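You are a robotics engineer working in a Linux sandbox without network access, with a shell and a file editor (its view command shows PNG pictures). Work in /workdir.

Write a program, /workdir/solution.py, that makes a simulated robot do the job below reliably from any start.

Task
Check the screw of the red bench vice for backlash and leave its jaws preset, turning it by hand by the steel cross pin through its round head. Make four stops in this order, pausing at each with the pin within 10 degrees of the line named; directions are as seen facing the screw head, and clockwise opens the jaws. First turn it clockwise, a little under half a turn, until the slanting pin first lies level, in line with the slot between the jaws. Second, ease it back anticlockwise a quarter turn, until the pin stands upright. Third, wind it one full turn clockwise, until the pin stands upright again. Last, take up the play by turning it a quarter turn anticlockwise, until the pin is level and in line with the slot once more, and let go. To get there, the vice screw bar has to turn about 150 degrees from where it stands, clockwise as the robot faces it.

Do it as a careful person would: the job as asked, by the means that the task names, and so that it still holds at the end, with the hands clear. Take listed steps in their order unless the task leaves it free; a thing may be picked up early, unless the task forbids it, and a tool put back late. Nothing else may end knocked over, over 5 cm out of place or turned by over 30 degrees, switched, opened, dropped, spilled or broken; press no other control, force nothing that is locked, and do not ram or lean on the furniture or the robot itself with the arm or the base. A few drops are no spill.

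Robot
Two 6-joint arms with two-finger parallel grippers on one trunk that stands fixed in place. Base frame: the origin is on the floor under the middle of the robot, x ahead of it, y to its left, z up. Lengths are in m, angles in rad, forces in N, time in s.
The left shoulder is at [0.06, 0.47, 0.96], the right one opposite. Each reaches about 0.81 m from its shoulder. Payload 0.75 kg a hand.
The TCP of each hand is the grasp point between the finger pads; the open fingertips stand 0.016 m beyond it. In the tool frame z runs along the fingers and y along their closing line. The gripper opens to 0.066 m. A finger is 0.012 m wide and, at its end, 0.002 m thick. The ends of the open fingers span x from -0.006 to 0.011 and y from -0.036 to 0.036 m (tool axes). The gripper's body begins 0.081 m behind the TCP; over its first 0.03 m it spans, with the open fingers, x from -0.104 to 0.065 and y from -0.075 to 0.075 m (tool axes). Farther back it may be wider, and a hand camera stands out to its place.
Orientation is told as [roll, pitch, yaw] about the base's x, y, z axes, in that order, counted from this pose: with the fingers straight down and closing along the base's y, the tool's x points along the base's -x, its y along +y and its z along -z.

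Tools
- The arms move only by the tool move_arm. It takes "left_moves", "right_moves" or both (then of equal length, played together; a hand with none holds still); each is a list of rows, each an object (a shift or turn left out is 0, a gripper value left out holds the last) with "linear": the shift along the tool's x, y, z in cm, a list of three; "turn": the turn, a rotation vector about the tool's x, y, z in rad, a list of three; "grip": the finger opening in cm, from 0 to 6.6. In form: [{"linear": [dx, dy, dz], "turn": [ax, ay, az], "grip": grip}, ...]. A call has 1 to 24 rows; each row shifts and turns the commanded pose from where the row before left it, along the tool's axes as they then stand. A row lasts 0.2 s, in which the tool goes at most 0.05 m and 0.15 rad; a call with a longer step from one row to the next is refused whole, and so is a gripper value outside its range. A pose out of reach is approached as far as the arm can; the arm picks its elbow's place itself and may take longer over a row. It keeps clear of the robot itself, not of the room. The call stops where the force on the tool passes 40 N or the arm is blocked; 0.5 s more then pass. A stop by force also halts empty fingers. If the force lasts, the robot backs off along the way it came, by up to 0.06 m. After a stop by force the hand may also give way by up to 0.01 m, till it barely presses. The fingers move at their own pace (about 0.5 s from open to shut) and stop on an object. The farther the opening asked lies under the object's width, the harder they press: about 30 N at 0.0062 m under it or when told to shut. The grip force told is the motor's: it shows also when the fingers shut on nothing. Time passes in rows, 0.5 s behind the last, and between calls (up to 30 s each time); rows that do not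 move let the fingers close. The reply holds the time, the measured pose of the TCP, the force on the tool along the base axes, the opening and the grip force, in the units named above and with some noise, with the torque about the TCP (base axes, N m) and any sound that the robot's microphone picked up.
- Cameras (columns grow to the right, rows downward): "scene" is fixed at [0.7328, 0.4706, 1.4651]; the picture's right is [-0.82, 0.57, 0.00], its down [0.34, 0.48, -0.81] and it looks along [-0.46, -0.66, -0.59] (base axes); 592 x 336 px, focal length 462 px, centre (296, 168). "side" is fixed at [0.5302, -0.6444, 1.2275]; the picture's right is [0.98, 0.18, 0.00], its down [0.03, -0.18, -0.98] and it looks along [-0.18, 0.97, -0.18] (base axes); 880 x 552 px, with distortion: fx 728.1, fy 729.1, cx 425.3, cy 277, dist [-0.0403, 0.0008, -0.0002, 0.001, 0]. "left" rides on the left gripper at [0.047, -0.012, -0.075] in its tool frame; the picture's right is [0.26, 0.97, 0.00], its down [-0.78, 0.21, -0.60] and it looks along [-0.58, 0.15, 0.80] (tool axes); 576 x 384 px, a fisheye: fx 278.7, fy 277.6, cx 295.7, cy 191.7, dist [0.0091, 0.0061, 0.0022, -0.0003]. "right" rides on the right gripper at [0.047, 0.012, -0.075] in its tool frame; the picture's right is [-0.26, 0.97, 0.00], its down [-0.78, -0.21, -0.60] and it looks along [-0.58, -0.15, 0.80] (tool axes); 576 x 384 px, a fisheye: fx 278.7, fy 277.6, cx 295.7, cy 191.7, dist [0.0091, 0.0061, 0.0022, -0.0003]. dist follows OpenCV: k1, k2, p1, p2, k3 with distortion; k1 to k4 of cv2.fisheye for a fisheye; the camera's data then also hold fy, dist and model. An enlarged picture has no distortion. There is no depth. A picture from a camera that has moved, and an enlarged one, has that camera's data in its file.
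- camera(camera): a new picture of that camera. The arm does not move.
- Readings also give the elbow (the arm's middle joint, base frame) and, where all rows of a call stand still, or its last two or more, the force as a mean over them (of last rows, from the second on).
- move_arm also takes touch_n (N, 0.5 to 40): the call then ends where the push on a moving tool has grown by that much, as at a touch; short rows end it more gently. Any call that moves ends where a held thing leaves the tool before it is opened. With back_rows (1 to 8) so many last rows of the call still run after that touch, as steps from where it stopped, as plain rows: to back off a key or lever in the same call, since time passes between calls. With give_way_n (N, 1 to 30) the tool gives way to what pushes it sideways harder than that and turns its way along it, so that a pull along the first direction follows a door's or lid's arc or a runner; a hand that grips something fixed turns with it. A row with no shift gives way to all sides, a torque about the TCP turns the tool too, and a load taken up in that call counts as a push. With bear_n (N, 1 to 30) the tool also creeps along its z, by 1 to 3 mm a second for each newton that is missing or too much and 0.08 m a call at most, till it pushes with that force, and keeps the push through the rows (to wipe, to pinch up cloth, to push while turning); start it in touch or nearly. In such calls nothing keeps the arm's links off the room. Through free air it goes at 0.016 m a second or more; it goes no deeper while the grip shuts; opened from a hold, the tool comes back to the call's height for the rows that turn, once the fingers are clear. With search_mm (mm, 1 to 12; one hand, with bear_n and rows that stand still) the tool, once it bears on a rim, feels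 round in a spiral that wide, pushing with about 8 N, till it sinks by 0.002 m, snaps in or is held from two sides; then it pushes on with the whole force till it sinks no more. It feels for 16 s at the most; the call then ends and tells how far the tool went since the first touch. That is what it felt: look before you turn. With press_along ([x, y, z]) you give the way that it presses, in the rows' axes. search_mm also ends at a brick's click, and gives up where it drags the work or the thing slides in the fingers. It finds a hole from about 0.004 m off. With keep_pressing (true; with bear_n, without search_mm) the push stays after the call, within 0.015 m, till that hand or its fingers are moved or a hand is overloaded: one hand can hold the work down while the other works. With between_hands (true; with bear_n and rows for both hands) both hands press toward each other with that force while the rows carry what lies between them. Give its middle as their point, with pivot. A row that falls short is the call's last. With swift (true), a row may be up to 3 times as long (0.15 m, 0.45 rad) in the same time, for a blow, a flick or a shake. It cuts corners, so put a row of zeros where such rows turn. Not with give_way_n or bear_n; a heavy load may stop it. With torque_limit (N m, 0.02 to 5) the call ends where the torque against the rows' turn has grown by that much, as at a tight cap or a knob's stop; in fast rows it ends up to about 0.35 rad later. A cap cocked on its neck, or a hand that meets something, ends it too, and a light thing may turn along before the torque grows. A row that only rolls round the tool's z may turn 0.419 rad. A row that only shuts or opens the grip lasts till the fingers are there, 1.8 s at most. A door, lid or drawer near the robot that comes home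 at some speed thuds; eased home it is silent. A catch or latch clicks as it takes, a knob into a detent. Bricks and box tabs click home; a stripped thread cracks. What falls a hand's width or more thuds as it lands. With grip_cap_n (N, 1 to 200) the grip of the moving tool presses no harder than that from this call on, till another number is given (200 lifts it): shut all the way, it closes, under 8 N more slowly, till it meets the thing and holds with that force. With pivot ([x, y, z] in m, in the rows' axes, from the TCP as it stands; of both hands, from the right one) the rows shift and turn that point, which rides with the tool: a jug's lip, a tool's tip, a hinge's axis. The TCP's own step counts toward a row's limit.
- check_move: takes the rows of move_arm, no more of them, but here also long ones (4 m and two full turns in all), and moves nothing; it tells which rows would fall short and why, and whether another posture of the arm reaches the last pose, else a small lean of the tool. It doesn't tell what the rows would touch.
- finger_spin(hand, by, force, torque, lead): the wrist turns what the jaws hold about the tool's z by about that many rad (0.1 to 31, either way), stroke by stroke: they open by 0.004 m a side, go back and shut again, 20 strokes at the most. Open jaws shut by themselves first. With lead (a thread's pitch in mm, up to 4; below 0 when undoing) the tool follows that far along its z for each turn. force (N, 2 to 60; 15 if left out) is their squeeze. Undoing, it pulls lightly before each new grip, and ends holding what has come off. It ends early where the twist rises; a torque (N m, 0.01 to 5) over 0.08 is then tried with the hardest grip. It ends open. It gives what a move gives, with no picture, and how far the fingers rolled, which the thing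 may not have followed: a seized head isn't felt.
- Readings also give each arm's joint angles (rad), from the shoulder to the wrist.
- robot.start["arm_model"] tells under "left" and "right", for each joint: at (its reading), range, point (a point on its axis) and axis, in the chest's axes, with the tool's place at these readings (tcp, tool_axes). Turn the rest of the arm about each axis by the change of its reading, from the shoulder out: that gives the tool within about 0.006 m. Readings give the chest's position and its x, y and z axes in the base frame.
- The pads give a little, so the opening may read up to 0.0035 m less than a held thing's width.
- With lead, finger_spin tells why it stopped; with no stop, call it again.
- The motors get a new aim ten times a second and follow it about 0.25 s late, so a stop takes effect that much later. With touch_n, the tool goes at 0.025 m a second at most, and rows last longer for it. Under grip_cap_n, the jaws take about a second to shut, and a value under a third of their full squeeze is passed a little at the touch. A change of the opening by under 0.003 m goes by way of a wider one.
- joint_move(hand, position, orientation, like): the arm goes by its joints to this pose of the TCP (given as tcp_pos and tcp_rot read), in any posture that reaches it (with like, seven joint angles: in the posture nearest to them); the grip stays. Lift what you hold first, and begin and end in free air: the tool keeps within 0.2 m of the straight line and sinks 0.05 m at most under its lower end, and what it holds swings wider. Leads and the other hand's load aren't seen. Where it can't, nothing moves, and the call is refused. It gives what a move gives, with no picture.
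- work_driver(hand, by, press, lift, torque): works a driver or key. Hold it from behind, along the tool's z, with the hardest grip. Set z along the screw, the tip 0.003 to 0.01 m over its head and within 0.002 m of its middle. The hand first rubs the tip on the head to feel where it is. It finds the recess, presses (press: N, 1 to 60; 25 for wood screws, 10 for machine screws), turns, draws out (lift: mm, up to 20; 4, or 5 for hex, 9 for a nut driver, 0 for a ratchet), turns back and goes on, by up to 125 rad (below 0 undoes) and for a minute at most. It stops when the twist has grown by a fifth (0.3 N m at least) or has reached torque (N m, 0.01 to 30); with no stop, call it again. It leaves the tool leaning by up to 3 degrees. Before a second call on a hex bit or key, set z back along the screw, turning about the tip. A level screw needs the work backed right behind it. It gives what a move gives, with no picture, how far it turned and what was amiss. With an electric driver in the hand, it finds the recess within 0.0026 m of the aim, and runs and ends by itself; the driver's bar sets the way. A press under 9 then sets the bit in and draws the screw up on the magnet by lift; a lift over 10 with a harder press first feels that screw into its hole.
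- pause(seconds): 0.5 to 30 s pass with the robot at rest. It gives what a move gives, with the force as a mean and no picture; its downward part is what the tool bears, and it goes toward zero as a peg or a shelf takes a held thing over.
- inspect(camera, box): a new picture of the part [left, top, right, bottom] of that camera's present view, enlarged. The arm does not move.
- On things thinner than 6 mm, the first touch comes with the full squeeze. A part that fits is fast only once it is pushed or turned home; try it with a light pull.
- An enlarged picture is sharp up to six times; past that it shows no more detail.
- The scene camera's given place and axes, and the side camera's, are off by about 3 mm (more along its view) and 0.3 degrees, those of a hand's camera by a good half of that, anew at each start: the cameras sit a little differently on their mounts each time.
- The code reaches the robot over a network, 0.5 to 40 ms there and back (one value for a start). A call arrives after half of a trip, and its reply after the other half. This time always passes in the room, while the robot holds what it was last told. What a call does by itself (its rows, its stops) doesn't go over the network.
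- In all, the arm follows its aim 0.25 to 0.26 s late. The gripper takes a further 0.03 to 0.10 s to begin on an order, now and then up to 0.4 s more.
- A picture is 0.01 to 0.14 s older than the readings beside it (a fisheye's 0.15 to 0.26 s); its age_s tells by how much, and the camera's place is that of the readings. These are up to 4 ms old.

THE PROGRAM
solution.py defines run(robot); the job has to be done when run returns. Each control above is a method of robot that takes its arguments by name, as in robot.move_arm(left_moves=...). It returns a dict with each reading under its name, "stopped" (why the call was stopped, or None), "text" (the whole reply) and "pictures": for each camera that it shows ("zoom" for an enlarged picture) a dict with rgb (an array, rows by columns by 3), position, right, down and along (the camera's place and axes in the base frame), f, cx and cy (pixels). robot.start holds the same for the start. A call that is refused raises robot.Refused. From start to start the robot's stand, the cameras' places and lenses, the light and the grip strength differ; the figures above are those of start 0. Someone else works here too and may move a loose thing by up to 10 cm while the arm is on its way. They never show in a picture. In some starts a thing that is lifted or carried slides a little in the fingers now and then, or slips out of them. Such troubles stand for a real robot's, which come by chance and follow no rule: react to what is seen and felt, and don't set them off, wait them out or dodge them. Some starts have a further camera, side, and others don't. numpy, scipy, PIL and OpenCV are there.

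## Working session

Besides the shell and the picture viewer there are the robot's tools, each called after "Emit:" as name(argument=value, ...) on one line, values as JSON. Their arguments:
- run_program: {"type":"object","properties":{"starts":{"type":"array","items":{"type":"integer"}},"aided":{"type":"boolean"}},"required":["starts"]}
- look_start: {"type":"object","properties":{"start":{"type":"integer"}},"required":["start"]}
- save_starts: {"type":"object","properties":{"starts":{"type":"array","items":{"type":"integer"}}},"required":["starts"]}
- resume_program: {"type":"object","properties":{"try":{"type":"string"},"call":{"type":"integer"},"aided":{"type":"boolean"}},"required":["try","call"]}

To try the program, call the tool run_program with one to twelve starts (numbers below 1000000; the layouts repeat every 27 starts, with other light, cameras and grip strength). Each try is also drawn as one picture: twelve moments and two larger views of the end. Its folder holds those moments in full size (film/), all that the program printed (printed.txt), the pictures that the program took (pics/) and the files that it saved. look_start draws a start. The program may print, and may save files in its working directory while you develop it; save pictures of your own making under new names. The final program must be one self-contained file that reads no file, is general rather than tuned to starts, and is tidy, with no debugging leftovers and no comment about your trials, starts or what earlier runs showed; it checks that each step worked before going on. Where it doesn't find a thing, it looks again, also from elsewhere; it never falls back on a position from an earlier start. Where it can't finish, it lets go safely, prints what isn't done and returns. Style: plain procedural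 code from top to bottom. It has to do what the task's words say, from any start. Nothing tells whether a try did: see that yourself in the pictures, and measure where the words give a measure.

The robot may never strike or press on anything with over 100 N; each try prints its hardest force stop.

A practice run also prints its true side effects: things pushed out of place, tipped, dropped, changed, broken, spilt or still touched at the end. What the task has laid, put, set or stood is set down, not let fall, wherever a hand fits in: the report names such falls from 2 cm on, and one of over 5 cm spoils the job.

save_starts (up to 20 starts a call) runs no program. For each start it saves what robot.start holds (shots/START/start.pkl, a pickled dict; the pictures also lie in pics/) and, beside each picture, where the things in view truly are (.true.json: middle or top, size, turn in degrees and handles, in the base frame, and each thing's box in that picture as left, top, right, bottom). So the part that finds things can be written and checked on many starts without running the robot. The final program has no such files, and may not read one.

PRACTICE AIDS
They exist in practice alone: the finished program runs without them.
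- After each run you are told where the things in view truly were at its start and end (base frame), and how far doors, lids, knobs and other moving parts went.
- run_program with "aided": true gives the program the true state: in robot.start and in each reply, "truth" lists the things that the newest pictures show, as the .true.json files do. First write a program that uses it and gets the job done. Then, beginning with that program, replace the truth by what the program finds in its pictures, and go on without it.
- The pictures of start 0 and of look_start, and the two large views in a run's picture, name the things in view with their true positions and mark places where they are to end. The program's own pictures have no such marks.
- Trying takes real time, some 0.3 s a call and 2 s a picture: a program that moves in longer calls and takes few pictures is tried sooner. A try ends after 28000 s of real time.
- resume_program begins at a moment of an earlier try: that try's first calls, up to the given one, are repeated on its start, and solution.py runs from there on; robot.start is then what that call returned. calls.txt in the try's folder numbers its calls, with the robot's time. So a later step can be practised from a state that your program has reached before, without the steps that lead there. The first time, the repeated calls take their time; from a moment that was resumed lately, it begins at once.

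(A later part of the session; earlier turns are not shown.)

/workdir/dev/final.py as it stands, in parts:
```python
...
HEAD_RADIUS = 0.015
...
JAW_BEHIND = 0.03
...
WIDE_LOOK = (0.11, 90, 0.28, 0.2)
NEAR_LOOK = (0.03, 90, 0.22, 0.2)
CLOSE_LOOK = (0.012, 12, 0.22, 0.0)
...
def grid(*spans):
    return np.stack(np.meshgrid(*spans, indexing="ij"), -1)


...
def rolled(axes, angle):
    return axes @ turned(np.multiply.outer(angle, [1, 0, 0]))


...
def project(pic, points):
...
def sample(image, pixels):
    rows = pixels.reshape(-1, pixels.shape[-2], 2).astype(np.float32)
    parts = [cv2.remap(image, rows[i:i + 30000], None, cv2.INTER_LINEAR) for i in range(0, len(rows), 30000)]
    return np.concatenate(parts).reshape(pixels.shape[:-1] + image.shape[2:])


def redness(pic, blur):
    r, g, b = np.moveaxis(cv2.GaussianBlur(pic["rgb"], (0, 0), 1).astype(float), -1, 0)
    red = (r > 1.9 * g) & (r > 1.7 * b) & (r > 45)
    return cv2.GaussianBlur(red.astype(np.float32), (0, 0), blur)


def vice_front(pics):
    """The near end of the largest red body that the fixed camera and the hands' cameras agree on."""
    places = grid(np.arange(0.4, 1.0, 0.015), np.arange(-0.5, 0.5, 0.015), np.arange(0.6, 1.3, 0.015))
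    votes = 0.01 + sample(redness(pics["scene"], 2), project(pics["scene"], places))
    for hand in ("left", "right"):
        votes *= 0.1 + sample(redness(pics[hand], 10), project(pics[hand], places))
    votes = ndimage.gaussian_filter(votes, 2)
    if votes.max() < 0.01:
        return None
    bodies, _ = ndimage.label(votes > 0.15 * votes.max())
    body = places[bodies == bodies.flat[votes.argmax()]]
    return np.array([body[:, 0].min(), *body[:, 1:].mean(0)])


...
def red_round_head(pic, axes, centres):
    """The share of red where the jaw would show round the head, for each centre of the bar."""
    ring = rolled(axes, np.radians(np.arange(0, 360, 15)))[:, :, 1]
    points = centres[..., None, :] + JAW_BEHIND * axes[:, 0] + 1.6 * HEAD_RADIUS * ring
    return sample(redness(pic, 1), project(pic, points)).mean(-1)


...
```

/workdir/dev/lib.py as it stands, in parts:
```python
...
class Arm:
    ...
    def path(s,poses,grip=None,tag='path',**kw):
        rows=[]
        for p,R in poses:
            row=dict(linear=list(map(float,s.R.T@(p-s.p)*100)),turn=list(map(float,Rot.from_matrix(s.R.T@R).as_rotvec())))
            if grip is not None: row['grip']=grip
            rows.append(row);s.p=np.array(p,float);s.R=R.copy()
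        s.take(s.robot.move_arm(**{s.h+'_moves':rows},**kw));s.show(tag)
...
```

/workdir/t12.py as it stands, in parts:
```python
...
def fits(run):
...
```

View /workdir/runs/014_start238/film.png

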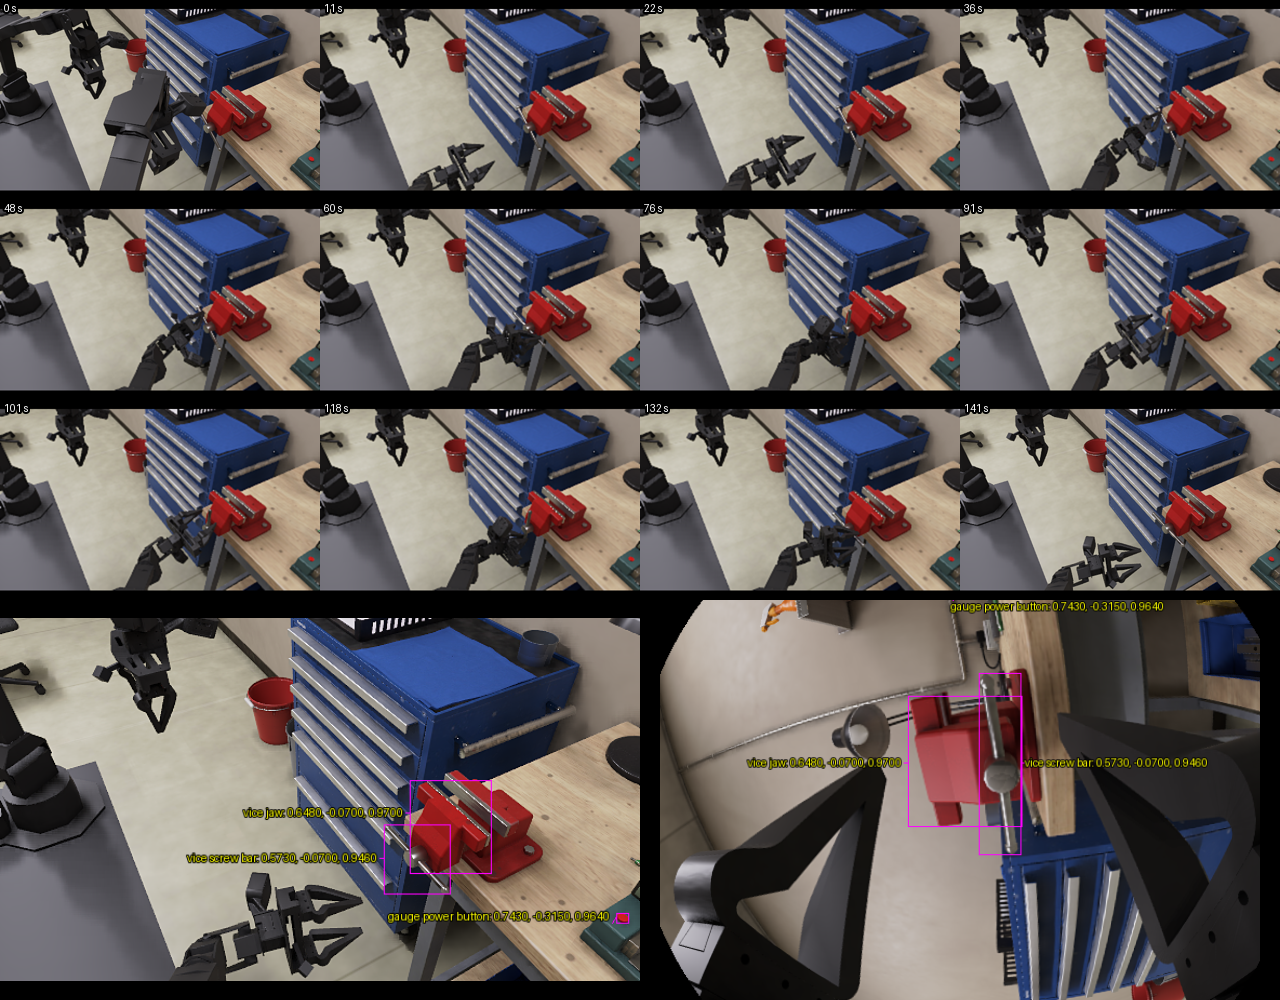

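```bash
cd /workdir && cat > t15.py <<'EOF'
import sys,pickle,numpy as np,cv2,glob,os
sys.path.insert(0,'dev')
from final import *
from t12 import fits,draw
np.set_printoptions(precision=2,suppress=True,linewidth=200,floatmode='fixed',sign=' ')
runs=sorted(os.path.dirname(p) for p in glob.glob('runs/0*/log.pkl') if int(p[5:8])>=9 and '013_start238' not in p)
for run in runs:
    far=[];near=[]
    for f in fits(run):
        if f['holding'] or f['out'][0]<0.28: continue
        pic=f['pic'];c=f['out'][1];axes=f['axes']
        ring = rolled(axes, np.radians(np.arange(0, 360, 15)))[:, :, 1]
        P=c+JAW_BEHIND*axes[:,0]+1.6*HEAD_RADIUS*ring
        rgb=sample(cv2.GaussianBlur(pic['rgb'],(0,0),1).astype(np.float32),project(pic,P[None]))[0]+0.5
        q=np.minimum(np.minimum(rgb[:,0]/rgb[:,1]/1.9,rgb[:,0]/rgb[:,2]/1.7),9)
        o=np.argsort(-q)[5]
        (far if f['stack'][2]=='find_pin' else near).append([red_round_head(pic,axes,c),q[o],np.sort(rgb[q>1,0])[-5] if (q>1).sum()>4 else 0])
    print(run[5:].ljust(14),'far share/ratio margin/r',np.min(far,0),'near',np.min(near,0))
EOF
python3 t15.py
```

```text
009_start101   far share/ratio margin/r [   0.77    2.22  118.06] near [  0.54   1.66  98.59]
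009_start102   far share/ratio margin/r [   0.57    2.41  129.12] near [   0.51    1.48  104.53]
009_start103   far share/ratio margin/r [   0.58    2.71  120.23] near [  0.51   1.61  98.38]
009_start104   far share/ratio margin/r [   0.58    2.44  137.50] near [   0.54    1.60  119.88]
009_start105   far share/ratio margin/r [   0.61    2.38  124.69] near [   0.49    1.51  112.74]
009_start106   far share/ratio margin/r [   0.63    2.53  105.50] near [  0.49   1.57  83.22]
009_start107   far share/ratio margin/r [   0.73    2.35  121.79] near [   0.55    1.52  102.75]
009_start108   far share/ratio margin/r [   0.81    2.19  147.50] near [   0.53    1.48  119.70]
010_start1     far share/ratio margin/r [   0.62    2.54  115.44] near [  0.47   1.36  92.36]
010_start10    far share/ratio margin/r [   0.62    2.33  119.94] near [  0.48   1.35  88.00]
010_start12    far share/ratio margin/r [   0.54    2.65  117.63] near [  0.52   1.40  86.25]
010_start3     far share/ratio margin/r [   0.54    2.62  103.41] near [  0.54   1.68  80.28]
010_start4     far share/ratio margin/r [   0.63    2.45  138.52] near [   0.52    1.61  104.47]
010_start9     far share/ratio margin/r [   0.54    2.42  154.36] near [   0.56    1.64  121.06]
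013_start200   far share/ratio margin/r [   0.74    2.47  121.32] near [   0.55    1.77  105.25]
013_start208   far share/ratio margin/r [   0.59    2.89  105.66] near [  0.40   1.46  79.88]
013_start213   far share/ratio margin/r [   0.74    2.30  104.72] near [  0.55   1.72  97.06]
013_start232   far share/ratio margin/r [   0.63    3.02  115.24] near [   0.49    1.57  105.73]
013_start235   far share/ratio margin/r [   0.56    2.88  109.80] near [  0.54   1.54  94.03]Traceback (most recent call last):
  File "/workdir/t15.py", line 18, in <module>
    print(run[5:].ljust(14),'far share/ratio margin/r',np.min(far,0),'near',np.min(near,0))
                                                       ~~~~~~^^^^^^^
    return _wrapreduction(a, np.minimum, 'min', axis, None, out,
                          keepdims=keepdims, initial=initial, where=where)
    return ufunc.reduce(obj, axis, dtype, out, **passkwargs)
           ~~~~~~~~~~~~^^^^^^^^^^^^^^^^^^^^^^^^^^^^^^^^^^^^^
ValueError: zero-size array to reduction operation minimum which has no identity
```

```bash
cd /workdir && sed -i 's/^NEAR_LOOK = (0.03, 90, 0.22, 0.2)/NEAR_LOOK = (0.03, 90, 0.22, 0.0)/; s/if votes.max() < 0.01:/if votes.max() < 0.03:/' dev/final.py && grep -n "_LOOK =\|votes.max" dev/final.py && cp dev/final.py solution.py
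```

```text
36:WIDE_LOOK = (0.11, 90, 0.28, 0.2)
37:NEAR_LOOK = (0.03, 90, 0.22, 0.0)
38:CLOSE_LOOK = (0.012, 12, 0.22, 0.0)
39:HELD_LOOK = (0.01, 15, 0.15, 0.0)
137:    if votes.max() < 0.03:
139:    bodies, _ = ndimage.label(votes > 0.15 * votes.max())
```

Emit:
save_starts(starts=[300,301,302,303,304,305,306,307,308,309,310,311,312,313,314,315,316,317,318,319])

```text
shots/300: start.pkl, pics/000_scene.true.json, pics/000_right.true.json, pics/000_left.true.json, pics/000_side.true.json
shots/301: start.pkl, pics/000_scene.true.json, pics/000_right.true.json, pics/000_left.true.json, pics/000_side.true.json
shots/302: start.pkl, pics/000_scene.true.json, pics/000_right.true.json, pics/000_left.true.json, pics/000_side.true.json
shots/303: start.pkl, pics/000_scene.true.json, pics/000_right.true.json, pics/000_left.true.json, pics/000_side.true.json
shots/304: start.pkl, pics/000_scene.true.json, pics/000_right.true.json, pics/000_left.true.json, pics/000_side.true.json
shots/305: start.pkl, pics/000_scene.true.json, pics/000_right.true.json, pics/000_left.true.json, pics/000_side.true.json
shots/306: start.pkl, pics/000_scene.true.json, pics/000_right.true.json, pics/000_left.true.json, pics/000_side.true.json
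shots/307: start.pkl, pics/000_scene.true.json, pics/000_right.true.json, pics/000_left.true.json, pics/000_side.true.json
shots/308: start.pkl, pics/000_scene.true.json, pics/000_right.true.json, pics/000_left.true.json, pics/000_side.true.json
shots/309: start.pkl, pics/000_scene.true.json, pics/000_right.true.json, pics/000_left.true.json, pics/000_side.true.json
shots/310: start.pkl, pics/000_scene.true.json, pics/000_right.true.json, pics/000_left.true.json, pics/000_side.true.json
shots/311: start.pkl, pics/000_scene.true.json, pics/000_right.true.json, pics/000_left.true.json, pics/000_side.true.json
shots/312: start.pkl, pics/000_scene.true.json, pics/000_right.true.json, pics/000_left.true.json, pics/000_side.true.json
shots/313: start.pkl, pics/000_scene.true.json, pics/000_right.true.json, pics/000_left.true.json, pics/000_side.true.json
shots/314: start.pkl, pics/000_scene.true.json, pics/000_right.true.json, pics/000_left.true.json, pics/000_side.true.json
shots/315: start.pkl, pics/000_scene.true.json, pics/000_right.true.json, pics/000_left.true.json, pics/000_side.true.json
shots/316: start.pkl, pics/000_scene.true.json, pics/000_right.true.json, pics/000_left.true.json, pics/000_side.true.json
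shots/317: start.pkl, pics/000_scene.true.json, pics/000_right.true.json, pics/000_left.true.json, pics/000_side.true.json
shots/318: start.pkl, pics/000_scene.true.json, pics/000_right.true.json, pics/000_left.true.json, pics/000_side.true.json
shots/319: start.pkl, pics/000_scene.true.json, pics/000_right.true.json, pics/000_left.true.json, pics/000_side.true.json
```

Emit:
save_starts(starts=[320,321,322,323,324,325,326,327,328,329,330,331,332,333,334,335,336,337,338,339])

```text
shots/320: start.pkl, pics/000_scene.true.json, pics/000_right.true.json, pics/000_left.true.json, pics/000_side.true.json
shots/321: start.pkl, pics/000_scene.true.json, pics/000_right.true.json, pics/000_left.true.json, pics/000_side.true.json
shots/322: start.pkl, pics/000_scene.true.json, pics/000_right.true.json, pics/000_left.true.json, pics/000_side.true.json
shots/323: start.pkl, pics/000_scene.true.json, pics/000_right.true.json, pics/000_left.true.json, pics/000_side.true.json
shots/324: start.pkl, pics/000_scene.true.json, pics/000_right.true.json, pics/000_left.true.json, pics/000_side.true.json
shots/325: start.pkl, pics/000_scene.true.json, pics/000_right.true.json, pics/000_left.true.json, pics/000_side.true.json
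shots/326: start.pkl, pics/000_scene.true.json, pics/000_right.true.json, pics/000_left.true.json, pics/000_side.true.json
shots/327: start.pkl, pics/000_scene.true.json, pics/000_right.true.json, pics/000_left.true.json, pics/000_side.true.json
shots/328: start.pkl, pics/000_scene.true.json, pics/000_right.true.json, pics/000_left.true.json, pics/000_side.true.json
shots/329: start.pkl, pics/000_scene.true.json, pics/000_right.true.json, pics/000_left.true.json, pics/000_side.true.json
shots/330: start.pkl, pics/000_scene.true.json, pics/000_right.true.json, pics/000_left.true.json, pics/000_side.true.json
shots/331: start.pkl, pics/000_scene.true.json, pics/000_right.true.json, pics/000_left.true.json, pics/000_side.true.json
shots/332: start.pkl, pics/000_scene.true.json, pics/000_right.true.json, pics/000_left.true.json, pics/000_side.true.json
shots/333: start.pkl, pics/000_scene.true.json, pics/000_right.true.json, pics/000_left.true.json, pics/000_side.true.json
shots/334: start.pkl, pics/000_scene.true.json, pics/000_right.true.json, pics/000_left.true.json, pics/000_side.true.json
shots/335: start.pkl, pics/000_scene.true.json, pics/000_right.true.json, pics/000_left.true.json, pics/000_side.true.json
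shots/336: start.pkl, pics/000_scene.true.json, pics/000_right.true.json, pics/000_left.true.json, pics/000_side.true.json
shots/337: start.pkl, pics/000_scene.true.json, pics/000_right.true.json, pics/000_left.true.json, pics/000_side.true.json
shots/338: start.pkl, pics/000_scene.true.json, pics/000_right.true.json, pics/000_left.true.json, pics/000_side.true.json
shots/339: start.pkl, pics/000_scene.true.json, pics/000_right.true.json, pics/000_left.true.json, pics/000_side.true.json
```

Emit:
save_starts(starts=[340,341,342,343,344,345,346,347,348,349,350,351,352,353,354,355,356,357,358,359])

```text
shots/340: start.pkl, pics/000_scene.true.json, pics/000_right.true.json, pics/000_left.true.json, pics/000_side.true.json
shots/341: start.pkl, pics/000_scene.true.json, pics/000_right.true.json, pics/000_left.true.json, pics/000_side.true.json
shots/342: start.pkl, pics/000_scene.true.json, pics/000_right.true.json, pics/000_left.true.json, pics/000_side.true.json
shots/343: start.pkl, pics/000_scene.true.json, pics/000_right.true.json, pics/000_left.true.json, pics/000_side.true.json
shots/344: start.pkl, pics/000_scene.true.json, pics/000_right.true.json, pics/000_left.true.json, pics/000_side.true.json
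shots/345: start.pkl, pics/000_scene.true.json, pics/000_right.true.json, pics/000_left.true.json, pics/000_side.true.json
shots/346: start.pkl, pics/000_scene.true.json, pics/000_right.true.json, pics/000_left.true.json, pics/000_side.true.json
shots/347: start.pkl, pics/000_scene.true.json, pics/000_right.true.json, pics/000_left.true.json, pics/000_side.true.json
shots/348: start.pkl, pics/000_scene.true.json, pics/000_right.true.json, pics/000_left.true.json, pics/000_side.true.json
shots/349: start.pkl, pics/000_scene.true.json, pics/000_right.true.json, pics/000_left.true.json, pics/000_side.true.json
shots/350: start.pkl, pics/000_scene.true.json, pics/000_right.true.json, pics/000_left.true.json, pics/000_side.true.json
shots/351: start.pkl, pics/000_scene.true.json, pics/000_right.true.json, pics/000_left.true.json, pics/000_side.true.json
shots/352: start.pkl, pics/000_scene.true.json, pics/000_right.true.json, pics/000_left.true.json, pics/000_side.true.json
shots/353: start.pkl, pics/000_scene.true.json, pics/000_right.true.json, pics/000_left.true.json, pics/000_side.true.json
shots/354: start.pkl, pics/000_scene.true.json, pics/000_right.true.json, pics/000_left.true.json, pics/000_side.true.json
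shots/355: start.pkl, pics/000_scene.true.json, pics/000_right.true.json, pics/000_left.true.json, pics/000_side.true.json
shots/356: start.pkl, pics/000_scene.true.json, pics/000_right.true.json, pics/000_left.true.json, pics/000_side.true.json
shots/357: start.pkl, pics/000_scene.true.json, pics/000_right.true.json, pics/000_left.true.json, pics/000_side.true.json
shots/358: start.pkl, pics/000_scene.true.json, pics/000_right.true.json, pics/000_left.true.json, pics/000_side.true.json
shots/359: start.pkl, pics/000_scene.true.json, pics/000_right.true.json, pics/000_left.true.json, pics/000_side.true.json
```

Emit:
save_starts(starts=[360,361,362,363,364,365,366,367,368,369,370,371,372,373,374,375,376,377,378,379])

```text
shots/360: start.pkl, pics/000_scene.true.json, pics/000_right.true.json, pics/000_left.true.json, pics/000_side.true.json
shots/361: start.pkl, pics/000_scene.true.json, pics/000_right.true.json, pics/000_left.true.json, pics/000_side.true.json
shots/362: start.pkl, pics/000_scene.true.json, pics/000_right.true.json, pics/000_left.true.json, pics/000_side.true.json
shots/363: start.pkl, pics/000_scene.true.json, pics/000_right.true.json, pics/000_left.true.json, pics/000_side.true.json
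shots/364: start.pkl, pics/000_scene.true.json, pics/000_right.true.json, pics/000_left.true.json, pics/000_side.true.json
shots/365: start.pkl, pics/000_scene.true.json, pics/000_right.true.json, pics/000_left.true.json, pics/000_side.true.json
shots/366: start.pkl, pics/000_scene.true.json, pics/000_right.true.json, pics/000_left.true.json, pics/000_side.true.json
shots/367: start.pkl, pics/000_scene.true.json, pics/000_right.true.json, pics/000_left.true.json, pics/000_side.true.json
shots/368: start.pkl, pics/000_scene.true.json, pics/000_right.true.json, pics/000_left.true.json, pics/000_side.true.json
shots/369: start.pkl, pics/000_scene.true.json, pics/000_right.true.json, pics/000_left.true.json, pics/000_side.true.json
shots/370: start.pkl, pics/000_scene.true.json, pics/000_right.true.json, pics/000_left.true.json, pics/000_side.true.json
shots/371: start.pkl, pics/000_scene.true.json, pics/000_right.true.json, pics/000_left.true.json, pics/000_side.true.json
shots/372: start.pkl, pics/000_scene.true.json, pics/000_right.true.json, pics/000_left.true.json, pics/000_side.true.json
shots/373: start.pkl, pics/000_scene.true.json, pics/000_right.true.json, pics/000_left.true.json, pics/000_side.true.json
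shots/374: start.pkl, pics/000_scene.true.json, pics/000_right.true.json, pics/000_left.true.json, pics/000_side.true.json
shots/375: start.pkl, pics/000_scene.true.json, pics/000_right.true.json, pics/000_left.true.json, pics/000_side.true.json
shots/376: start.pkl, pics/000_scene.true.json, pics/000_right.true.json, pics/000_left.true.json, pics/000_side.true.json
shots/377: start.pkl, pics/000_scene.true.json, pics/000_right.true.json, pics/000_left.true.json, pics/000_side.true.json
shots/378: start.pkl, pics/000_scene.true.json, pics/000_right.true.json, pics/000_left.true.json, pics/000_side.true.json
shots/379: start.pkl, pics/000_scene.true.json, pics/000_right.true.json, pics/000_left.true.json, pics/000_side.true.json
```

```bash
cd /workdir && cat > t16.py <<'EOF'
import sys,pickle,numpy as np,cv2,time,glob,json
sys.path.insert(0,'dev')
from final import *
np.set_printoptions(precision=0,suppress=True,linewidth=200,floatmode='fixed',sign=' ')
places = grid(np.arange(0.4, 1.0, 0.015), np.arange(-0.5, 0.5, 0.015), np.arange(0.6, 1.3, 0.015))
E=[];V=[]
for n in range(300,380):
    S=pickle.load(open(f'shots/{n}/start.pkl','rb'));pics=S['pictures']
    T=[]
    for cam in ('scene','left','right','side'):
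        T=T or [t for t in json.load(open(f'shots/{n}/pics/000_{cam}.true.json'))['things'] if t['name']=='vice screw bar']
    c=np.array(T[0]['handles'][0])
    votes = 0.01 + sample(redness(pics["scene"], 2), project(pics["scene"], places))
    for hand in ("left", "right"): votes *= 0.1 + sample(redness(pics[hand], 10), project(pics[hand], places))
    v=ndimage.gaussian_filter(votes,2).max();V.append(v)
    p=vice_front(pics)
    if p is None: print(n,'NONE',v);continue
    E.append((p-c)*1000);w=(p[1]>0)!=(c[1]>0)
    if w or abs(E[-1]).max()>45 or v<0.15: print(n,np.round(c[1],3),E[-1],'v %.2f'%v,'WRONG' if w else '', np.round(np.array(pics['scene']['position'])*100))
print();print(np.mean(E,0),np.std(E,0),np.min(E,0),np.max(E,0),min(V))
EOF
python3 t16.py
```

```text
303 0.03 [  4. -31.  -6.] v 0.57 WRONG [  70.   39.  159.]
313 -0.02 [-11.   7.  34.] v 0.12  [ 78. -32. 158.]
314 -0.07 [-11.  -2.  50.] v 0.22  [ 87. -20. 158.]
321 -0.07 [-11.  24.  10.] v 0.14  [ 78. -36. 158.]
329 -0.07 [-11.  10.  19.] v 0.08  [  83.    1.  163.]
331 -0.02 [-11. -12.  48.] v 0.22  [ 85.  -5. 161.]
342 0.03 [-11. -21.  46.] v 0.28  [  84.   29.  154.]
348 -0.07 [  4.  14.  11.] v 0.09  [ 83. -34. 153.]
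372 -0.02 [  4.  25.  11.] v 0.69 WRONG [ 76. -47. 143.]

[ 2. -2.  7.] [ 12.  17.  20.] [-26. -39. -39.] [ 34.  33.  50.] 0.080694534
```

```bash
cd /workdir && sed -i 's/if votes.max() < 0.03:/if votes.max() < 0.02:/' dev/final.py && cp dev/final.py solution.py && awk 'length>120' solution.py; python3 -m pyflakes solution.py 2>&1 | head; grep -n -i "truth\|pickle\|open(\|start [0-9]\|trial" solution.py; sed -n 24,52p solution.py; sed -n 236,292p solution.py; sed -n 384,445p solution.py
```

```text
python3.13: No module named pyflakes
254:    """Narrows a cloud of trial poses down on the one whose outline fits best."""
259:        trials = random.multivariate_normal(mean, spread, 400)
261:                                centre + trials[:, :3] @ basis, frame @ turned(trials[:, 3:]))
262:        best = trials[np.argsort(2 * (trials[:, 4:] ** 2).sum(1) - scores)[:40]]

# The screw bar, measured from the middle of the pin.
PIN_RADIUS = 0.005
KNOB_PROFILE = np.array([[0.0735, 0.005], [0.0755, 0.0062], [0.0803, 0.0045], [0.0843, 0.0]])
HEAD_RADIUS = 0.015
FACE_RADIUS = 0.0141
FACE_AHEAD = 0.011
JAW_BEHIND = 0.03
THREAD_LEAD = 0.006

# Ways to look for the bar: how far from where it should be (m, degrees), then the least
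# fit of its outline and the least share of red round its head that count as seen.
WIDE_LOOK = (0.11, 90, 0.28, 0.2)
NEAR_LOOK = (0.03, 90, 0.22, 0.0)
CLOSE_LOOK = (0.012, 12, 0.22, 0.0)
HELD_LOOK = (0.01, 15, 0.15, 0.0)

# The hold.
HOLD_RADIUS = 0.047
HOLD_SHORT = 0.0065
WRIST_TO_TCP = 0.204
GRIP_FORCE = 15
FULL_GAP = 0.066
OPEN_GAPS = (0.06, 0.07)
HELD_GAPS = (0.005, 0.013)
HOLD_RANGE = {"left": np.radians([-120, 198]), "right": np.radians([-18, 300])}
STAND_OFF = 0.05
FAR_OFF = 0.15

    return (found[..., 0] * (y * y - x * x) - found[..., 1] * 2 * x * y).mean(-1)


def red_round_head(pic, axes, centres):
    """The share of red where the jaw would show round the head, for each centre of the bar."""
    ring = rolled(axes, np.radians(np.arange(0, 360, 15)))[:, :, 1]
    points = centres[..., None, :] + JAW_BEHIND * axes[:, 0] + 1.6 * HEAD_RADIUS * ring
    return sample(redness(pic, 1), project(pic, points)).mean(-1)


def sight_axes(pic, place):
    """The line of sight to a place and two lines across it, each as long as the distance."""
    sight = place - pic["position"]
    side = unit(np.cross(pic["down"], sight))
    return np.array([sight, side * np.linalg.norm(sight), np.cross(sight, side)])


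def refine_bar(pic, field, centre, frame):
    """Narrows a cloud of trial poses down on the one whose outline fits best."""
    random = np.random.default_rng(0)
    basis = sight_axes(pic, centre)
    mean, spread = np.zeros(6), np.diag(np.square([0.05, 0.012, 0.012, 0.04, 0.04, 0.04]))
    for blur in [2] * 5 + [1] * 5 + [0.1] * 8:
        trials = random.multivariate_normal(mean, spread, 400)
        scores = outline_scores(pic, cv2.GaussianBlur(field, (0, 0), blur), bar_outline,
                                centre + trials[:, :3] @ basis, frame @ turned(trials[:, 3:]))
        best = trials[np.argsort(2 * (trials[:, 4:] ** 2).sum(1) - scores)[:40]]
        spread = 0.3 * spread + 0.7 * (best - mean).T @ (best - mean) / len(best)
        mean = best.mean(0)
    centre, frame = centre + mean[:3] @ basis, frame @ turned(mean[3:])
    return outline_scores(pic, field, bar_outline, centre, frame), centre, frame[:, 1]


def find_bar(pic, axes, guess, reach, angles, least_red):
    """Score, centre and pin direction of the best fit within reach of the guess that has red round its head."""
    field = edge_field(pic)
    soft = cv2.GaussianBlur(field, (0, 0), 2)
    basis = sight_axes(pic, guess)
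    share = reach / np.linalg.norm(basis[0])
    across = np.linspace(-share, share, int(share / 0.005) + 1)
    rays = grid([1], across, across).reshape(-1, 3) @ basis
    places = pic["position"] + np.exp(np.linspace(-share, share, int(share / 0.03) + 2))[:, None, None] * rays
    faces = np.array([outline_scores(pic, soft, face_outline, layer, axes)
                      - (red_round_head(pic, axes, layer) < least_red) for layer in places])
    likely = np.argsort(-faces.max(0))[:300]
    centres = places[faces.argmax(0)[likely], likely]
    scores = np.array([outline_scores(pic, soft, bar_outline, centres, rolled(axes, angle)) for angle in angles])
    fits = []
    for _ in range(3):
        turn, place = np.unravel_index(scores.argmax(), scores.shape)
        score, centre, along = refine_bar(pic, field, centres[place], rolled(axes, angles[turn]))
        fits.append((score if red_round_head(pic, axes, centre) >= least_red else 0, centre, along))
        scores[:, np.linalg.norm(centres - centres[place], axis=1) < 0.15 * reach] = -1
    return max(fits, key=lambda fit: fit[0])


# ---------------------------------------------------------------- the hand

# ---------------------------------------------------------------- the job

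def measure(robot, job, look):
    """Looks for the pin near where it should be and notes its place and angle; tells whether it was seen."""
    reach, span, least_score, least_red = look
    pic = hand_picture(robot, job)
    if not job["holding"]:
        job["levels"].append(Rotation.from_matrix(room_axes(pic)).as_rotvec())
        job["axes"] = turned(np.median(job["levels"], axis=0))
    angles = job["angle"] + np.radians(np.arange(-span, span + 1, 3))
    score, centre, along = find_bar(pic, job["axes"], job["centre"], reach, angles, least_red)
    if score < least_score:
        return False
    _, left, up = along @ job["axes"]
    job["angle"] = wrapped(np.arctan2(up, left), job["angle"], np.pi)
    if not job["holding"]:
        job["centre"] = centre
    return True


def find_vice(robot, job):
    """Finds the vice from afar, with new pictures from other places while it is not seen."""
    front = vice_front(job["reply"]["pictures"])
    for shift in ([0, 0, -4], [-4, 0, 0]):
        if front is None:
            robot.move_arm(left_moves=[{"linear": shift}], right_moves=[{"linear": shift}])
            job["reply"] = robot.pause(seconds=0.5)
            front = vice_front({name: robot.camera(camera=name)["pictures"][name]
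                                for name in ("scene", "left", "right")})
    job["front"] = job["centre"] = front
    return front is not None


def face_vice(robot, job):
    """Moves the farther hand aside, turns the nearer one to the vice and finds the error of its roll reading."""
    near, far, aside = ("left", "right", -0.12) if job["centre"][1] > 0 else ("right", "left", 0.12)
    job["hand"] = far
    place, tool = hand_pose(job)
    if not follow(robot, job, [(place + [0, aside, 0.03], tool)]):
        return False
    job["hand"] = near
    if not (follow(robot, job, [facing_pose(job, job["centre"] + [0, 0, 0.03], -np.pi / 2, FAR_OFF, 0)])
            and swing(robot, job, job["centre"], np.pi / 2, FAR_OFF, 0)):
        return False
    error = Rotation.from_matrix(room_axes(hand_picture(robot, job))).as_rotvec()
    job["twist"] = turned([0, 0, -error @ hand_pose(job)[1][:, 2]])
    return True


def find_pin(robot, job):
    """Looks for the pin from well before the vice, and from other places while it is not seen."""
    for shift in ([0, 0, 0], [0, 0, 0.05], [0, 0, -0.04], [0, 0.05, 0], [0, -0.05, 0], [-0.04, 0, 0.1]):
        job["centre"] = job["front"] + shift
        swing(robot, job, job["centre"], np.pi / 2, FAR_OFF, 0)
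        if measure(robot, job, WIDE_LOOK):
            return True
    return False


def take_hold(robot, job, hold):
    """Lines the open fingers up with the pin's arm at that angle, looks twice on the way in and pinches it."""
```

Emit:
run_program(starts=[5001,5002,5003,5004,5005,5006,5007,5008,5009,5010,5011,5012])

```text
start 5001: the program ran to its end; ended at 140 s after 97 calls; force stops 0; side effects: none; picture: runs/019_start5001/film.png
truly, at the start (base frame, m): vice screw bar middle [0.578, 0.03, 0.946], turned to 1470.0 degrees (shut 0.0, open 200.0); vice jaw middle [0.653, 0.03, 0.97], slid to 0.0245 (shut 0.0, open 0.08)
truly, at the end (base frame, m): vice screw bar middle [0.573, 0.03, 0.946], turned to 1801.1 degrees (shut 0.0, open 200.0); vice jaw middle [0.648, 0.03, 0.97], slid to 0.03 (shut 0.0, open 0.08); gauge power button middle [0.743, -0.215, 0.964], slid to -0.0 (shut 0.0, open 0.002)
truly, parts that move: vice screw bar turns from 0 (shut) to 200 (open) degrees: 1470 at the start, 1470 to 1891.2 on the way, 1801.1 at the end; vice jaw slides from 0 (shut) to 80 (open) mm: 24.5 at the start, 24.5 to 31.5 on the way, 30 at the end; gauge power button slides from 0 (shut) to 2 (open) mm: -0 at the start, -0 to -0 on the way, -0 at the end; left bench drawer slides from 0 (shut) to 415 (open) mm: 0 at the start, 0 to 0 on the way, 0 at the end
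first stop (level): -0.3 degrees off the line
second stop (upright): +0.3 degrees off the line
third stop (upright): +0.3 degrees off the line
last stop (level): +0.5 degrees off the line
let go: +0.7 degrees off the line
Done.

start 5002: the program ran to its end; ended at 132 s after 94 calls; force stops 0; side effects: none; picture: runs/019_start5002/film.png
truly, at the start (base frame, m): vice screw bar middle [0.578, -0.02, 0.946], turned to 1470.0 degrees (shut 0.0, open 200.0); vice jaw middle [0.653, -0.02, 0.97], slid to 0.0245 (shut 0.0, open 0.08)
truly, at the end (base frame, m): vice screw bar middle [0.573, -0.02, 0.946], turned to 1800.8 degrees (shut 0.0, open 200.0); vice jaw middle [0.648, -0.02, 0.97], slid to 0.03 (shut 0.0, open 0.08); gauge power button middle [0.743, -0.265, 0.964], slid to -0.0 (shut 0.0, open 0.002)
truly, parts that move: vice screw bar turns from 0 (shut) to 200 (open) degrees: 1470 at the start, 1470 to 1889.6 on the way, 1800.8 at the end; vice jaw slides from 0 (shut) to 80 (open) mm: 24.5 at the start, 24.5 to 31.5 on the way, 30 at the end; gauge power button slides from 0 (shut) to 2 (open) mm: -0 at the start, -0 to -0 on the way, -0 at the end; left bench drawer slides from 0 (shut) to 415 (open) mm: 0 at the start, 0 to 0 on the way, 0 at the end
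first stop (level): +0.6 degrees off the line
second stop (upright): -0.3 degrees off the line
third stop (upright): -0.5 degrees off the line
last stop (level): +0.6 degrees off the line
let go: +0.7 degrees off the line
Done.

start 5003: the program ran to its end; ended at 137 s after 94 calls; force stops 0; side effects: none; picture: runs/019_start5003/film.png
truly, at the start (base frame, m): vice screw bar middle [0.578, -0.07, 0.946], turned to 1470.0 degrees (shut 0.0, open 200.0); vice jaw middle [0.653, -0.07, 0.97], slid to 0.0245 (shut 0.0, open 0.08)
truly, at the end (base frame, m): vice screw bar middle [0.573, -0.07, 0.946], turned to 1800.7 degrees (shut 0.0, open 200.0); vice jaw middle [0.648, -0.07, 0.97], slid to 0.03 (shut 0.0, open 0.08); gauge power button middle [0.743, -0.315, 0.964], slid to -0.0 (shut 0.0, open 0.002)
truly, parts that move: vice screw bar turns from 0 (shut) to 200 (open) degrees: 1470 at the start, 1470 to 1890 on the way, 1800.7 at the end; vice jaw slides from 0 (shut) to 80 (open) mm: 24.5 at the start, 24.5 to 31.5 on the way, 30 at the end; gauge power button slides from 0 (shut) to 2 (open) mm: -0 at the start, -0 to -0 on the way, -0 at the end; left bench drawer slides from 0 (shut) to 415 (open) mm: 0 at the start, 0 to 0 on the way, 0 at the end
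first stop (level): -0.3 degrees off the line
second stop (upright): -0.3 degrees off the line
third stop (upright): -0.3 degrees off the line
last stop (level): +0.3 degrees off the line
let go: +0.2 degrees off the line
Done.

start 5004: the program ran to its end; ended at 165 s after 123 calls; force stops 0; side effects: none; picture: runs/019_start5004/film.png
truly, at the start (base frame, m): vice screw bar middle [0.578, 0.03, 0.946], turned to 1470.0 degrees (shut 0.0, open 200.0); vice jaw middle [0.653, 0.03, 0.97], slid to 0.0245 (shut 0.0, open 0.08)
truly, at the end (base frame, m): vice screw bar middle [0.573, 0.03, 0.946], turned to 1799.4 degrees (shut 0.0, open 200.0); vice jaw middle [0.648, 0.03, 0.97], slid to 0.03 (shut 0.0, open 0.08); gauge power button middle [0.743, -0.215, 0.964], slid to -0.0 (shut 0.0, open 0.002)
truly, parts that move: vice screw bar turns from 0 (shut) to 200 (open) degrees: 1470 at the start, 1469.1 to 1889.7 on the way, 1799.4 at the end; vice jaw slides from 0 (shut) to 80 (open) mm: 24.5 at the start, 24.5 to 31.5 on the way, 30 at the end; gauge power button slides from 0 (shut) to 2 (open) mm: -0 at the start, -0 to -0 on the way, -0 at the end; left bench drawer slides from 0 (shut) to 415 (open) mm: 0 at the start, 0 to 0 on the way, 0 at the end
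first stop (level): +0.5 degrees off the line
second stop (upright): +0.4 degrees off the line
third stop (upright): -0.1 degrees off the line
last stop (level): +0.0 degrees off the line
let go: -0.4 degrees off the line
Done.

start 5005: the program ran to its end; ended at 136 s after 98 calls; force stops 0; side effects: none; picture: runs/019_start5005/film.png
truly, at the start (base frame, m): vice screw bar middle [0.578, -0.02, 0.946], turned to 1470.0 degrees (shut 0.0, open 200.0); vice jaw middle [0.653, -0.02, 0.97], slid to 0.0245 (shut 0.0, open 0.08)
truly, at the end (base frame, m): vice screw bar middle [0.573, -0.02, 0.946], turned to 1800.4 degrees (shut 0.0, open 200.0); vice jaw middle [0.648, -0.02, 0.97], slid to 0.03 (shut 0.0, open 0.08); gauge power button middle [0.743, -0.265, 0.964], slid to -0.0 (shut 0.0, open 0.002)
truly, parts that move: vice screw bar turns from 0 (shut) to 200 (open) degrees: 1470 at the start, 1470 to 1891.4 on the way, 1800.4 at the end; vice jaw slides from 0 (shut) to 80 (open) mm: 24.5 at the start, 24.5 to 31.5 on the way, 30 at the end; gauge power button slides from 0 (shut) to 2 (open) mm: -0 at the start, -0 to -0 on the way, -0 at the end; left bench drawer slides from 0 (shut) to 415 (open) mm: 0 at the start, 0 to 0 on the way, 0 at the end
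first stop (level): +1.0 degrees off the line
second stop (upright): +0.2 degrees off the line
third stop (upright): +0.8 degrees off the line
last stop (level): -0.1 degrees off the line
let go: -0.2 degrees off the line
Done.

start 5006: the program ran to its end; ended at 135 s after 97 calls; force stops 0; side effects: none; picture: runs/019_start5006/film.png
truly, at the start (base frame, m): vice screw bar middle [0.578, -0.07, 0.946], turned to 1470.0 degrees (shut 0.0, open 200.0); vice jaw middle [0.653, -0.07, 0.97], slid to 0.0245 (shut 0.0, open 0.08)
truly, at the end (base frame, m): vice screw bar middle [0.573, -0.07, 0.946], turned to 1799.9 degrees (shut 0.0, open 200.0); vice jaw middle [0.648, -0.07, 0.97], slid to 0.03 (shut 0.0, open 0.08); gauge power button middle [0.743, -0.315, 0.964], slid to -0.0 (shut 0.0, open 0.002)
truly, parts that move: vice screw bar turns from 0 (shut) to 200 (open) degrees: 1470 at the start, 1470 to 1889.6 on the way, 1799.9 at the end; vice jaw slides from 0 (shut) to 80 (open) mm: 24.5 at the start, 24.5 to 31.5 on the way, 30 at the end; gauge power button slides from 0 (shut) to 2 (open) mm: -0 at the start, -0 to -0 on the way, -0 at the end; left bench drawer slides from 0 (shut) to 415 (open) mm: 0 at the start, 0 to 0 on the way, 0 at the end
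first stop (level): +0.4 degrees off the line
second stop (upright): +0.6 degrees off the line
third stop (upright): -0.2 degrees off the line
last stop (level): +0.2 degrees off the line
let go: -0.0 degrees off the line
Done.

start 5007: the program ran to its end; ended at 167 s after 123 calls; force stops 0; side effects: none; picture: runs/019_start5007/film.png
truly, at the start (base frame, m): vice screw bar middle [0.578, 0.03, 0.946], turned to 1470.0 degrees (shut 0.0, open 200.0); vice jaw middle [0.653, 0.03, 0.97], slid to 0.0245 (shut 0.0, open 0.08)
truly, at the end (base frame, m): vice screw bar middle [0.573, 0.03, 0.946], turned to 1800.3 degrees (shut 0.0, open 200.0); vice jaw middle [0.648, 0.03, 0.97], slid to 0.03 (shut 0.0, open 0.08); gauge power button middle [0.743, -0.215, 0.964], slid to -0.0 (shut 0.0, open 0.002)
truly, parts that move: vice screw bar turns from 0 (shut) to 200 (open) degrees: 1470 at the start, 1469 to 1889.4 on the way, 1800.3 at the end; vice jaw slides from 0 (shut) to 80 (open) mm: 24.5 at the start, 24.5 to 31.5 on the way, 30 at the end; gauge power button slides from 0 (shut) to 2 (open) mm: -0 at the start, -0 to -0 on the way, -0 at the end; left bench drawer slides from 0 (shut) to 415 (open) mm: 0 at the start, 0 to 0 on the way, 0 at the end
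first stop (level): +0.8 degrees off the line
second stop (upright): -0.4 degrees off the line
third stop (upright): -0.8 degrees off the line
last stop (level): +0.4 degrees off the line
let go: +0.6 degrees off the line
Done.

start 5008: the program ran to its end; ended at 136 s after 97 calls; force stops 0; side effects: none; picture: runs/019_start5008/film.png
truly, at the start (base frame, m): vice screw bar middle [0.578, -0.02, 0.946], turned to 1470.0 degrees (shut 0.0, open 200.0); vice jaw middle [0.653, -0.02, 0.97], slid to 0.0245 (shut 0.0, open 0.08)
truly, at the end (base frame, m): vice screw bar middle [0.573, -0.02, 0.946], turned to 1800.0 degrees (shut 0.0, open 200.0); vice jaw middle [0.648, -0.02, 0.97], slid to 0.03 (shut 0.0, open 0.08); gauge power button middle [0.743, -0.265, 0.964], slid to -0.0 (shut 0.0, open 0.002)
truly, parts that move: vice screw bar turns from 0 (shut) to 200 (open) degrees: 1470 at the start, 1470 to 1891.3 on the way, 1800 at the end; vice jaw slides from 0 (shut) to 80 (open) mm: 24.5 at the start, 24.5 to 31.5 on the way, 30 at the end; gauge power button slides from 0 (shut) to 2 (open) mm: -0 at the start, -0 to -0 on the way, -0 at the end; left bench drawer slides from 0 (shut) to 415 (open) mm: 0 at the start, 0 to 0 on the way, 0 at the end
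first stop (level): +0.3 degrees off the line
second stop (upright): +0.4 degrees off the line
third stop (upright): +1.0 degrees off the line
last stop (level): -0.4 degrees off the line
let go: -0.5 degrees off the line
Done.

start 5009: the program ran to its end; ended at 132 s after 94 calls; force stops 0; side effects: none; picture: runs/019_start5009/film.png
truly, at the start (base frame, m): vice screw bar middle [0.578, -0.07, 0.946], turned to 1470.0 degrees (shut 0.0, open 200.0); vice jaw middle [0.653, -0.07, 0.97], slid to 0.0245 (shut 0.0, open 0.08)
truly, at the end (base frame, m): vice screw bar middle [0.573, -0.07, 0.946], turned to 1799.6 degrees (shut 0.0, open 200.0); vice jaw middle [0.648, -0.07, 0.97], slid to 0.03 (shut 0.0, open 0.08); gauge power button middle [0.743, -0.315, 0.964], slid to -0.0 (shut 0.0, open 0.002)
truly, parts that move: vice screw bar turns from 0 (shut) to 200 (open) degrees: 1470 at the start, 1470 to 1889.3 on the way, 1799.6 at the end; vice jaw slides from 0 (shut) to 80 (open) mm: 24.5 at the start, 24.5 to 31.5 on the way, 30 at the end; gauge power button slides from 0 (shut) to 2 (open) mm: -0 at the start, -0 to -0 on the way, -0 at the end; left bench drawer slides from 0 (shut) to 415 (open) mm: 0 at the start, 0 to 0 on the way, 0 at the end
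first stop (level): +2.0 degrees off the line
second stop (upright): +0.6 degrees off the line
third stop (upright): -0.3 degrees off the line
last stop (level): -0.0 degrees off the line
let go: -0.3 degrees off the line
Done.

start 5010: the program ran to its end; ended at 164 s after 120 calls; force stops 0; side effects: none; picture: runs/019_start5010/film.png
truly, at the start (base frame, m): vice screw bar middle [0.578, 0.03, 0.946], turned to 1470.0 degrees (shut 0.0, open 200.0); vice jaw middle [0.653, 0.03, 0.97], slid to 0.0245 (shut 0.0, open 0.08)
truly, at the end (base frame, m): vice screw bar middle [0.573, 0.03, 0.946], turned to 1799.7 degrees (shut 0.0, open 200.0); vice jaw middle [0.648, 0.03, 0.97], slid to 0.03 (shut 0.0, open 0.08); gauge power button middle [0.743, -0.215, 0.964], slid to -0.0 (shut 0.0, open 0.002)
truly, parts that move: vice screw bar turns from 0 (shut) to 200 (open) degrees: 1470 at the start, 1470 to 1889.7 on the way, 1799.7 at the end; vice jaw slides from 0 (shut) to 80 (open) mm: 24.5 at the start, 24.5 to 31.5 on the way, 30 at the end; gauge power button slides from 0 (shut) to 2 (open) mm: -0 at the start, -0 to -0 on the way, -0 at the end; left bench drawer slides from 0 (shut) to 415 (open) mm: 0 at the start, 0 to 0 on the way, 0 at the end
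first stop (level): -0.1 degrees off the line
second stop (upright): -0.3 degrees off the line
third stop (upright): -0.1 degrees off the line
last stop (level): +0.3 degrees off the line
let go: -0.2 degrees off the line
Done.

start 5011: the program ran to its end; ended at 134 s after 94 calls; force stops 0; side effects: none; picture: runs/019_start5011/film.png
truly, at the start (base frame, m): vice screw bar middle [0.578, -0.02, 0.946], turned to 1470.0 degrees (shut 0.0, open 200.0); vice jaw middle [0.653, -0.02, 0.97], slid to 0.0245 (shut 0.0, open 0.08)
truly, at the end (base frame, m): vice screw bar middle [0.573, -0.02, 0.946], turned to 1799.7 degrees (shut 0.0, open 200.0); vice jaw middle [0.648, -0.02, 0.97], slid to 0.03 (shut 0.0, open 0.08); gauge power button middle [0.743, -0.265, 0.964], slid to -0.0 (shut 0.0, open 0.002)
truly, parts that move: vice screw bar turns from 0 (shut) to 200 (open) degrees: 1470 at the start, 1470 to 1889.2 on the way, 1799.7 at the end; vice jaw slides from 0 (shut) to 80 (open) mm: 24.5 at the start, 24.5 to 31.5 on the way, 30 at the end; gauge power button slides from 0 (shut) to 2 (open) mm: -0 at the start, -0 to -0 on the way, -0 at the end; left bench drawer slides from 0 (shut) to 415 (open) mm: 0 at the start, 0 to 0 on the way, 0 at the end
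first stop (level): -0.3 degrees off the line
second stop (upright): +0.2 degrees off the line
third stop (upright): +0.0 degrees off the line
last stop (level): +0.5 degrees off the line
let go: -0.1 degrees off the line
Done.

start 5012: the program ran to its end; ended at 135 s after 97 calls; force stops 0; side effects: none; picture: runs/019_start5012/film.png
truly, at the start (base frame, m): vice screw bar middle [0.578, -0.07, 0.946], turned to 1470.0 degrees (shut 0.0, open 200.0); vice jaw middle [0.653, -0.07, 0.97], slid to 0.0245 (shut 0.0, open 0.08)
truly, at the end (base frame, m): vice screw bar middle [0.573, -0.07, 0.946], turned to 1800.3 degrees (shut 0.0, open 200.0); vice jaw middle [0.648, -0.07, 0.97], slid to 0.03 (shut 0.0, open 0.08); gauge power button middle [0.743, -0.315, 0.964], slid to -0.0 (shut 0.0, open 0.002)
truly, parts that move: vice screw bar turns from 0 (shut) to 200 (open) degrees: 1470 at the start, 1470 to 1889.3 on the way, 1800.3 at the end; vice jaw slides from 0 (shut) to 80 (open) mm: 24.5 at the start, 24.5 to 31.5 on the way, 30 at the end; gauge power button slides from 0 (shut) to 2 (open) mm: -0 at the start, -0 to -0 on the way, -0 at the end; left bench drawer slides from 0 (shut) to 415 (open) mm: 0 at the start, 0 to 0 on the way, 0 at the end
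first stop (level): +0.9 degrees off the line
second stop (upright): -0.3 degrees off the line
third stop (upright): -0.4 degrees off the line
last stop (level): +0.3 degrees off the line
let go: +0.6 degrees off the line
Done.
```

```bash
cd /workdir && ls runs/019_start5004 runs/019_start5004/pics | head -60; cut -c1-110 runs/019_start5004/calls.txt | grep -n -i "pause" | head -50
```

```text
runs/019_start5004:
calls.txt
film
film.png
pics
printed.txt
solution.py

runs/019_start5004/pics:
000_left.json
000_left.png
000_right.json
000_right.png
000_scene.json
000_scene.png
000_side.json
000_side.png
007_left.json
007_left.png
014_left.json
014_left.png
019_left.json
019_left.png
027_left.json
027_left.png
039_left.json
039_left.png
042_left.json
042_left.png
047_left.json
047_left.png
051_left.json
051_left.png
069_left.json
069_left.png
077_left.json
077_left.png
086_left.json
086_left.png
103_left.json
103_left.png
111_left.json
111_left.png
119_left.json
119_left.png
123_left.json
123_left.png
128_left.json
128_left.png
131_left.json
131_left.png
146_left.json
146_left.png
5:5 11.9 s pause
11:11 16.1 s pause
15:15 25.2 s pause
22:22 31.5 s pause
31:31 44.6 s pause
34:34 47.6 s pause
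36:36 51.4 s pause
38:38 55.2 s pause
41:41 58.3 s pause
43:43 62.2 s pause
56:56 77.0 s pause
63:63 84.2 s pause
70:70 97.3 s pause
84:84 113.8 s pause
91:91 120.7 s pause
98:98 134.0 s pause
101:101 137.2 s pause
103:103 141.0 s pause
105:105 144.8 s pause
108:108 147.9 s pause
110:110 151.7 s pause
121:121 161.0 s pause
```

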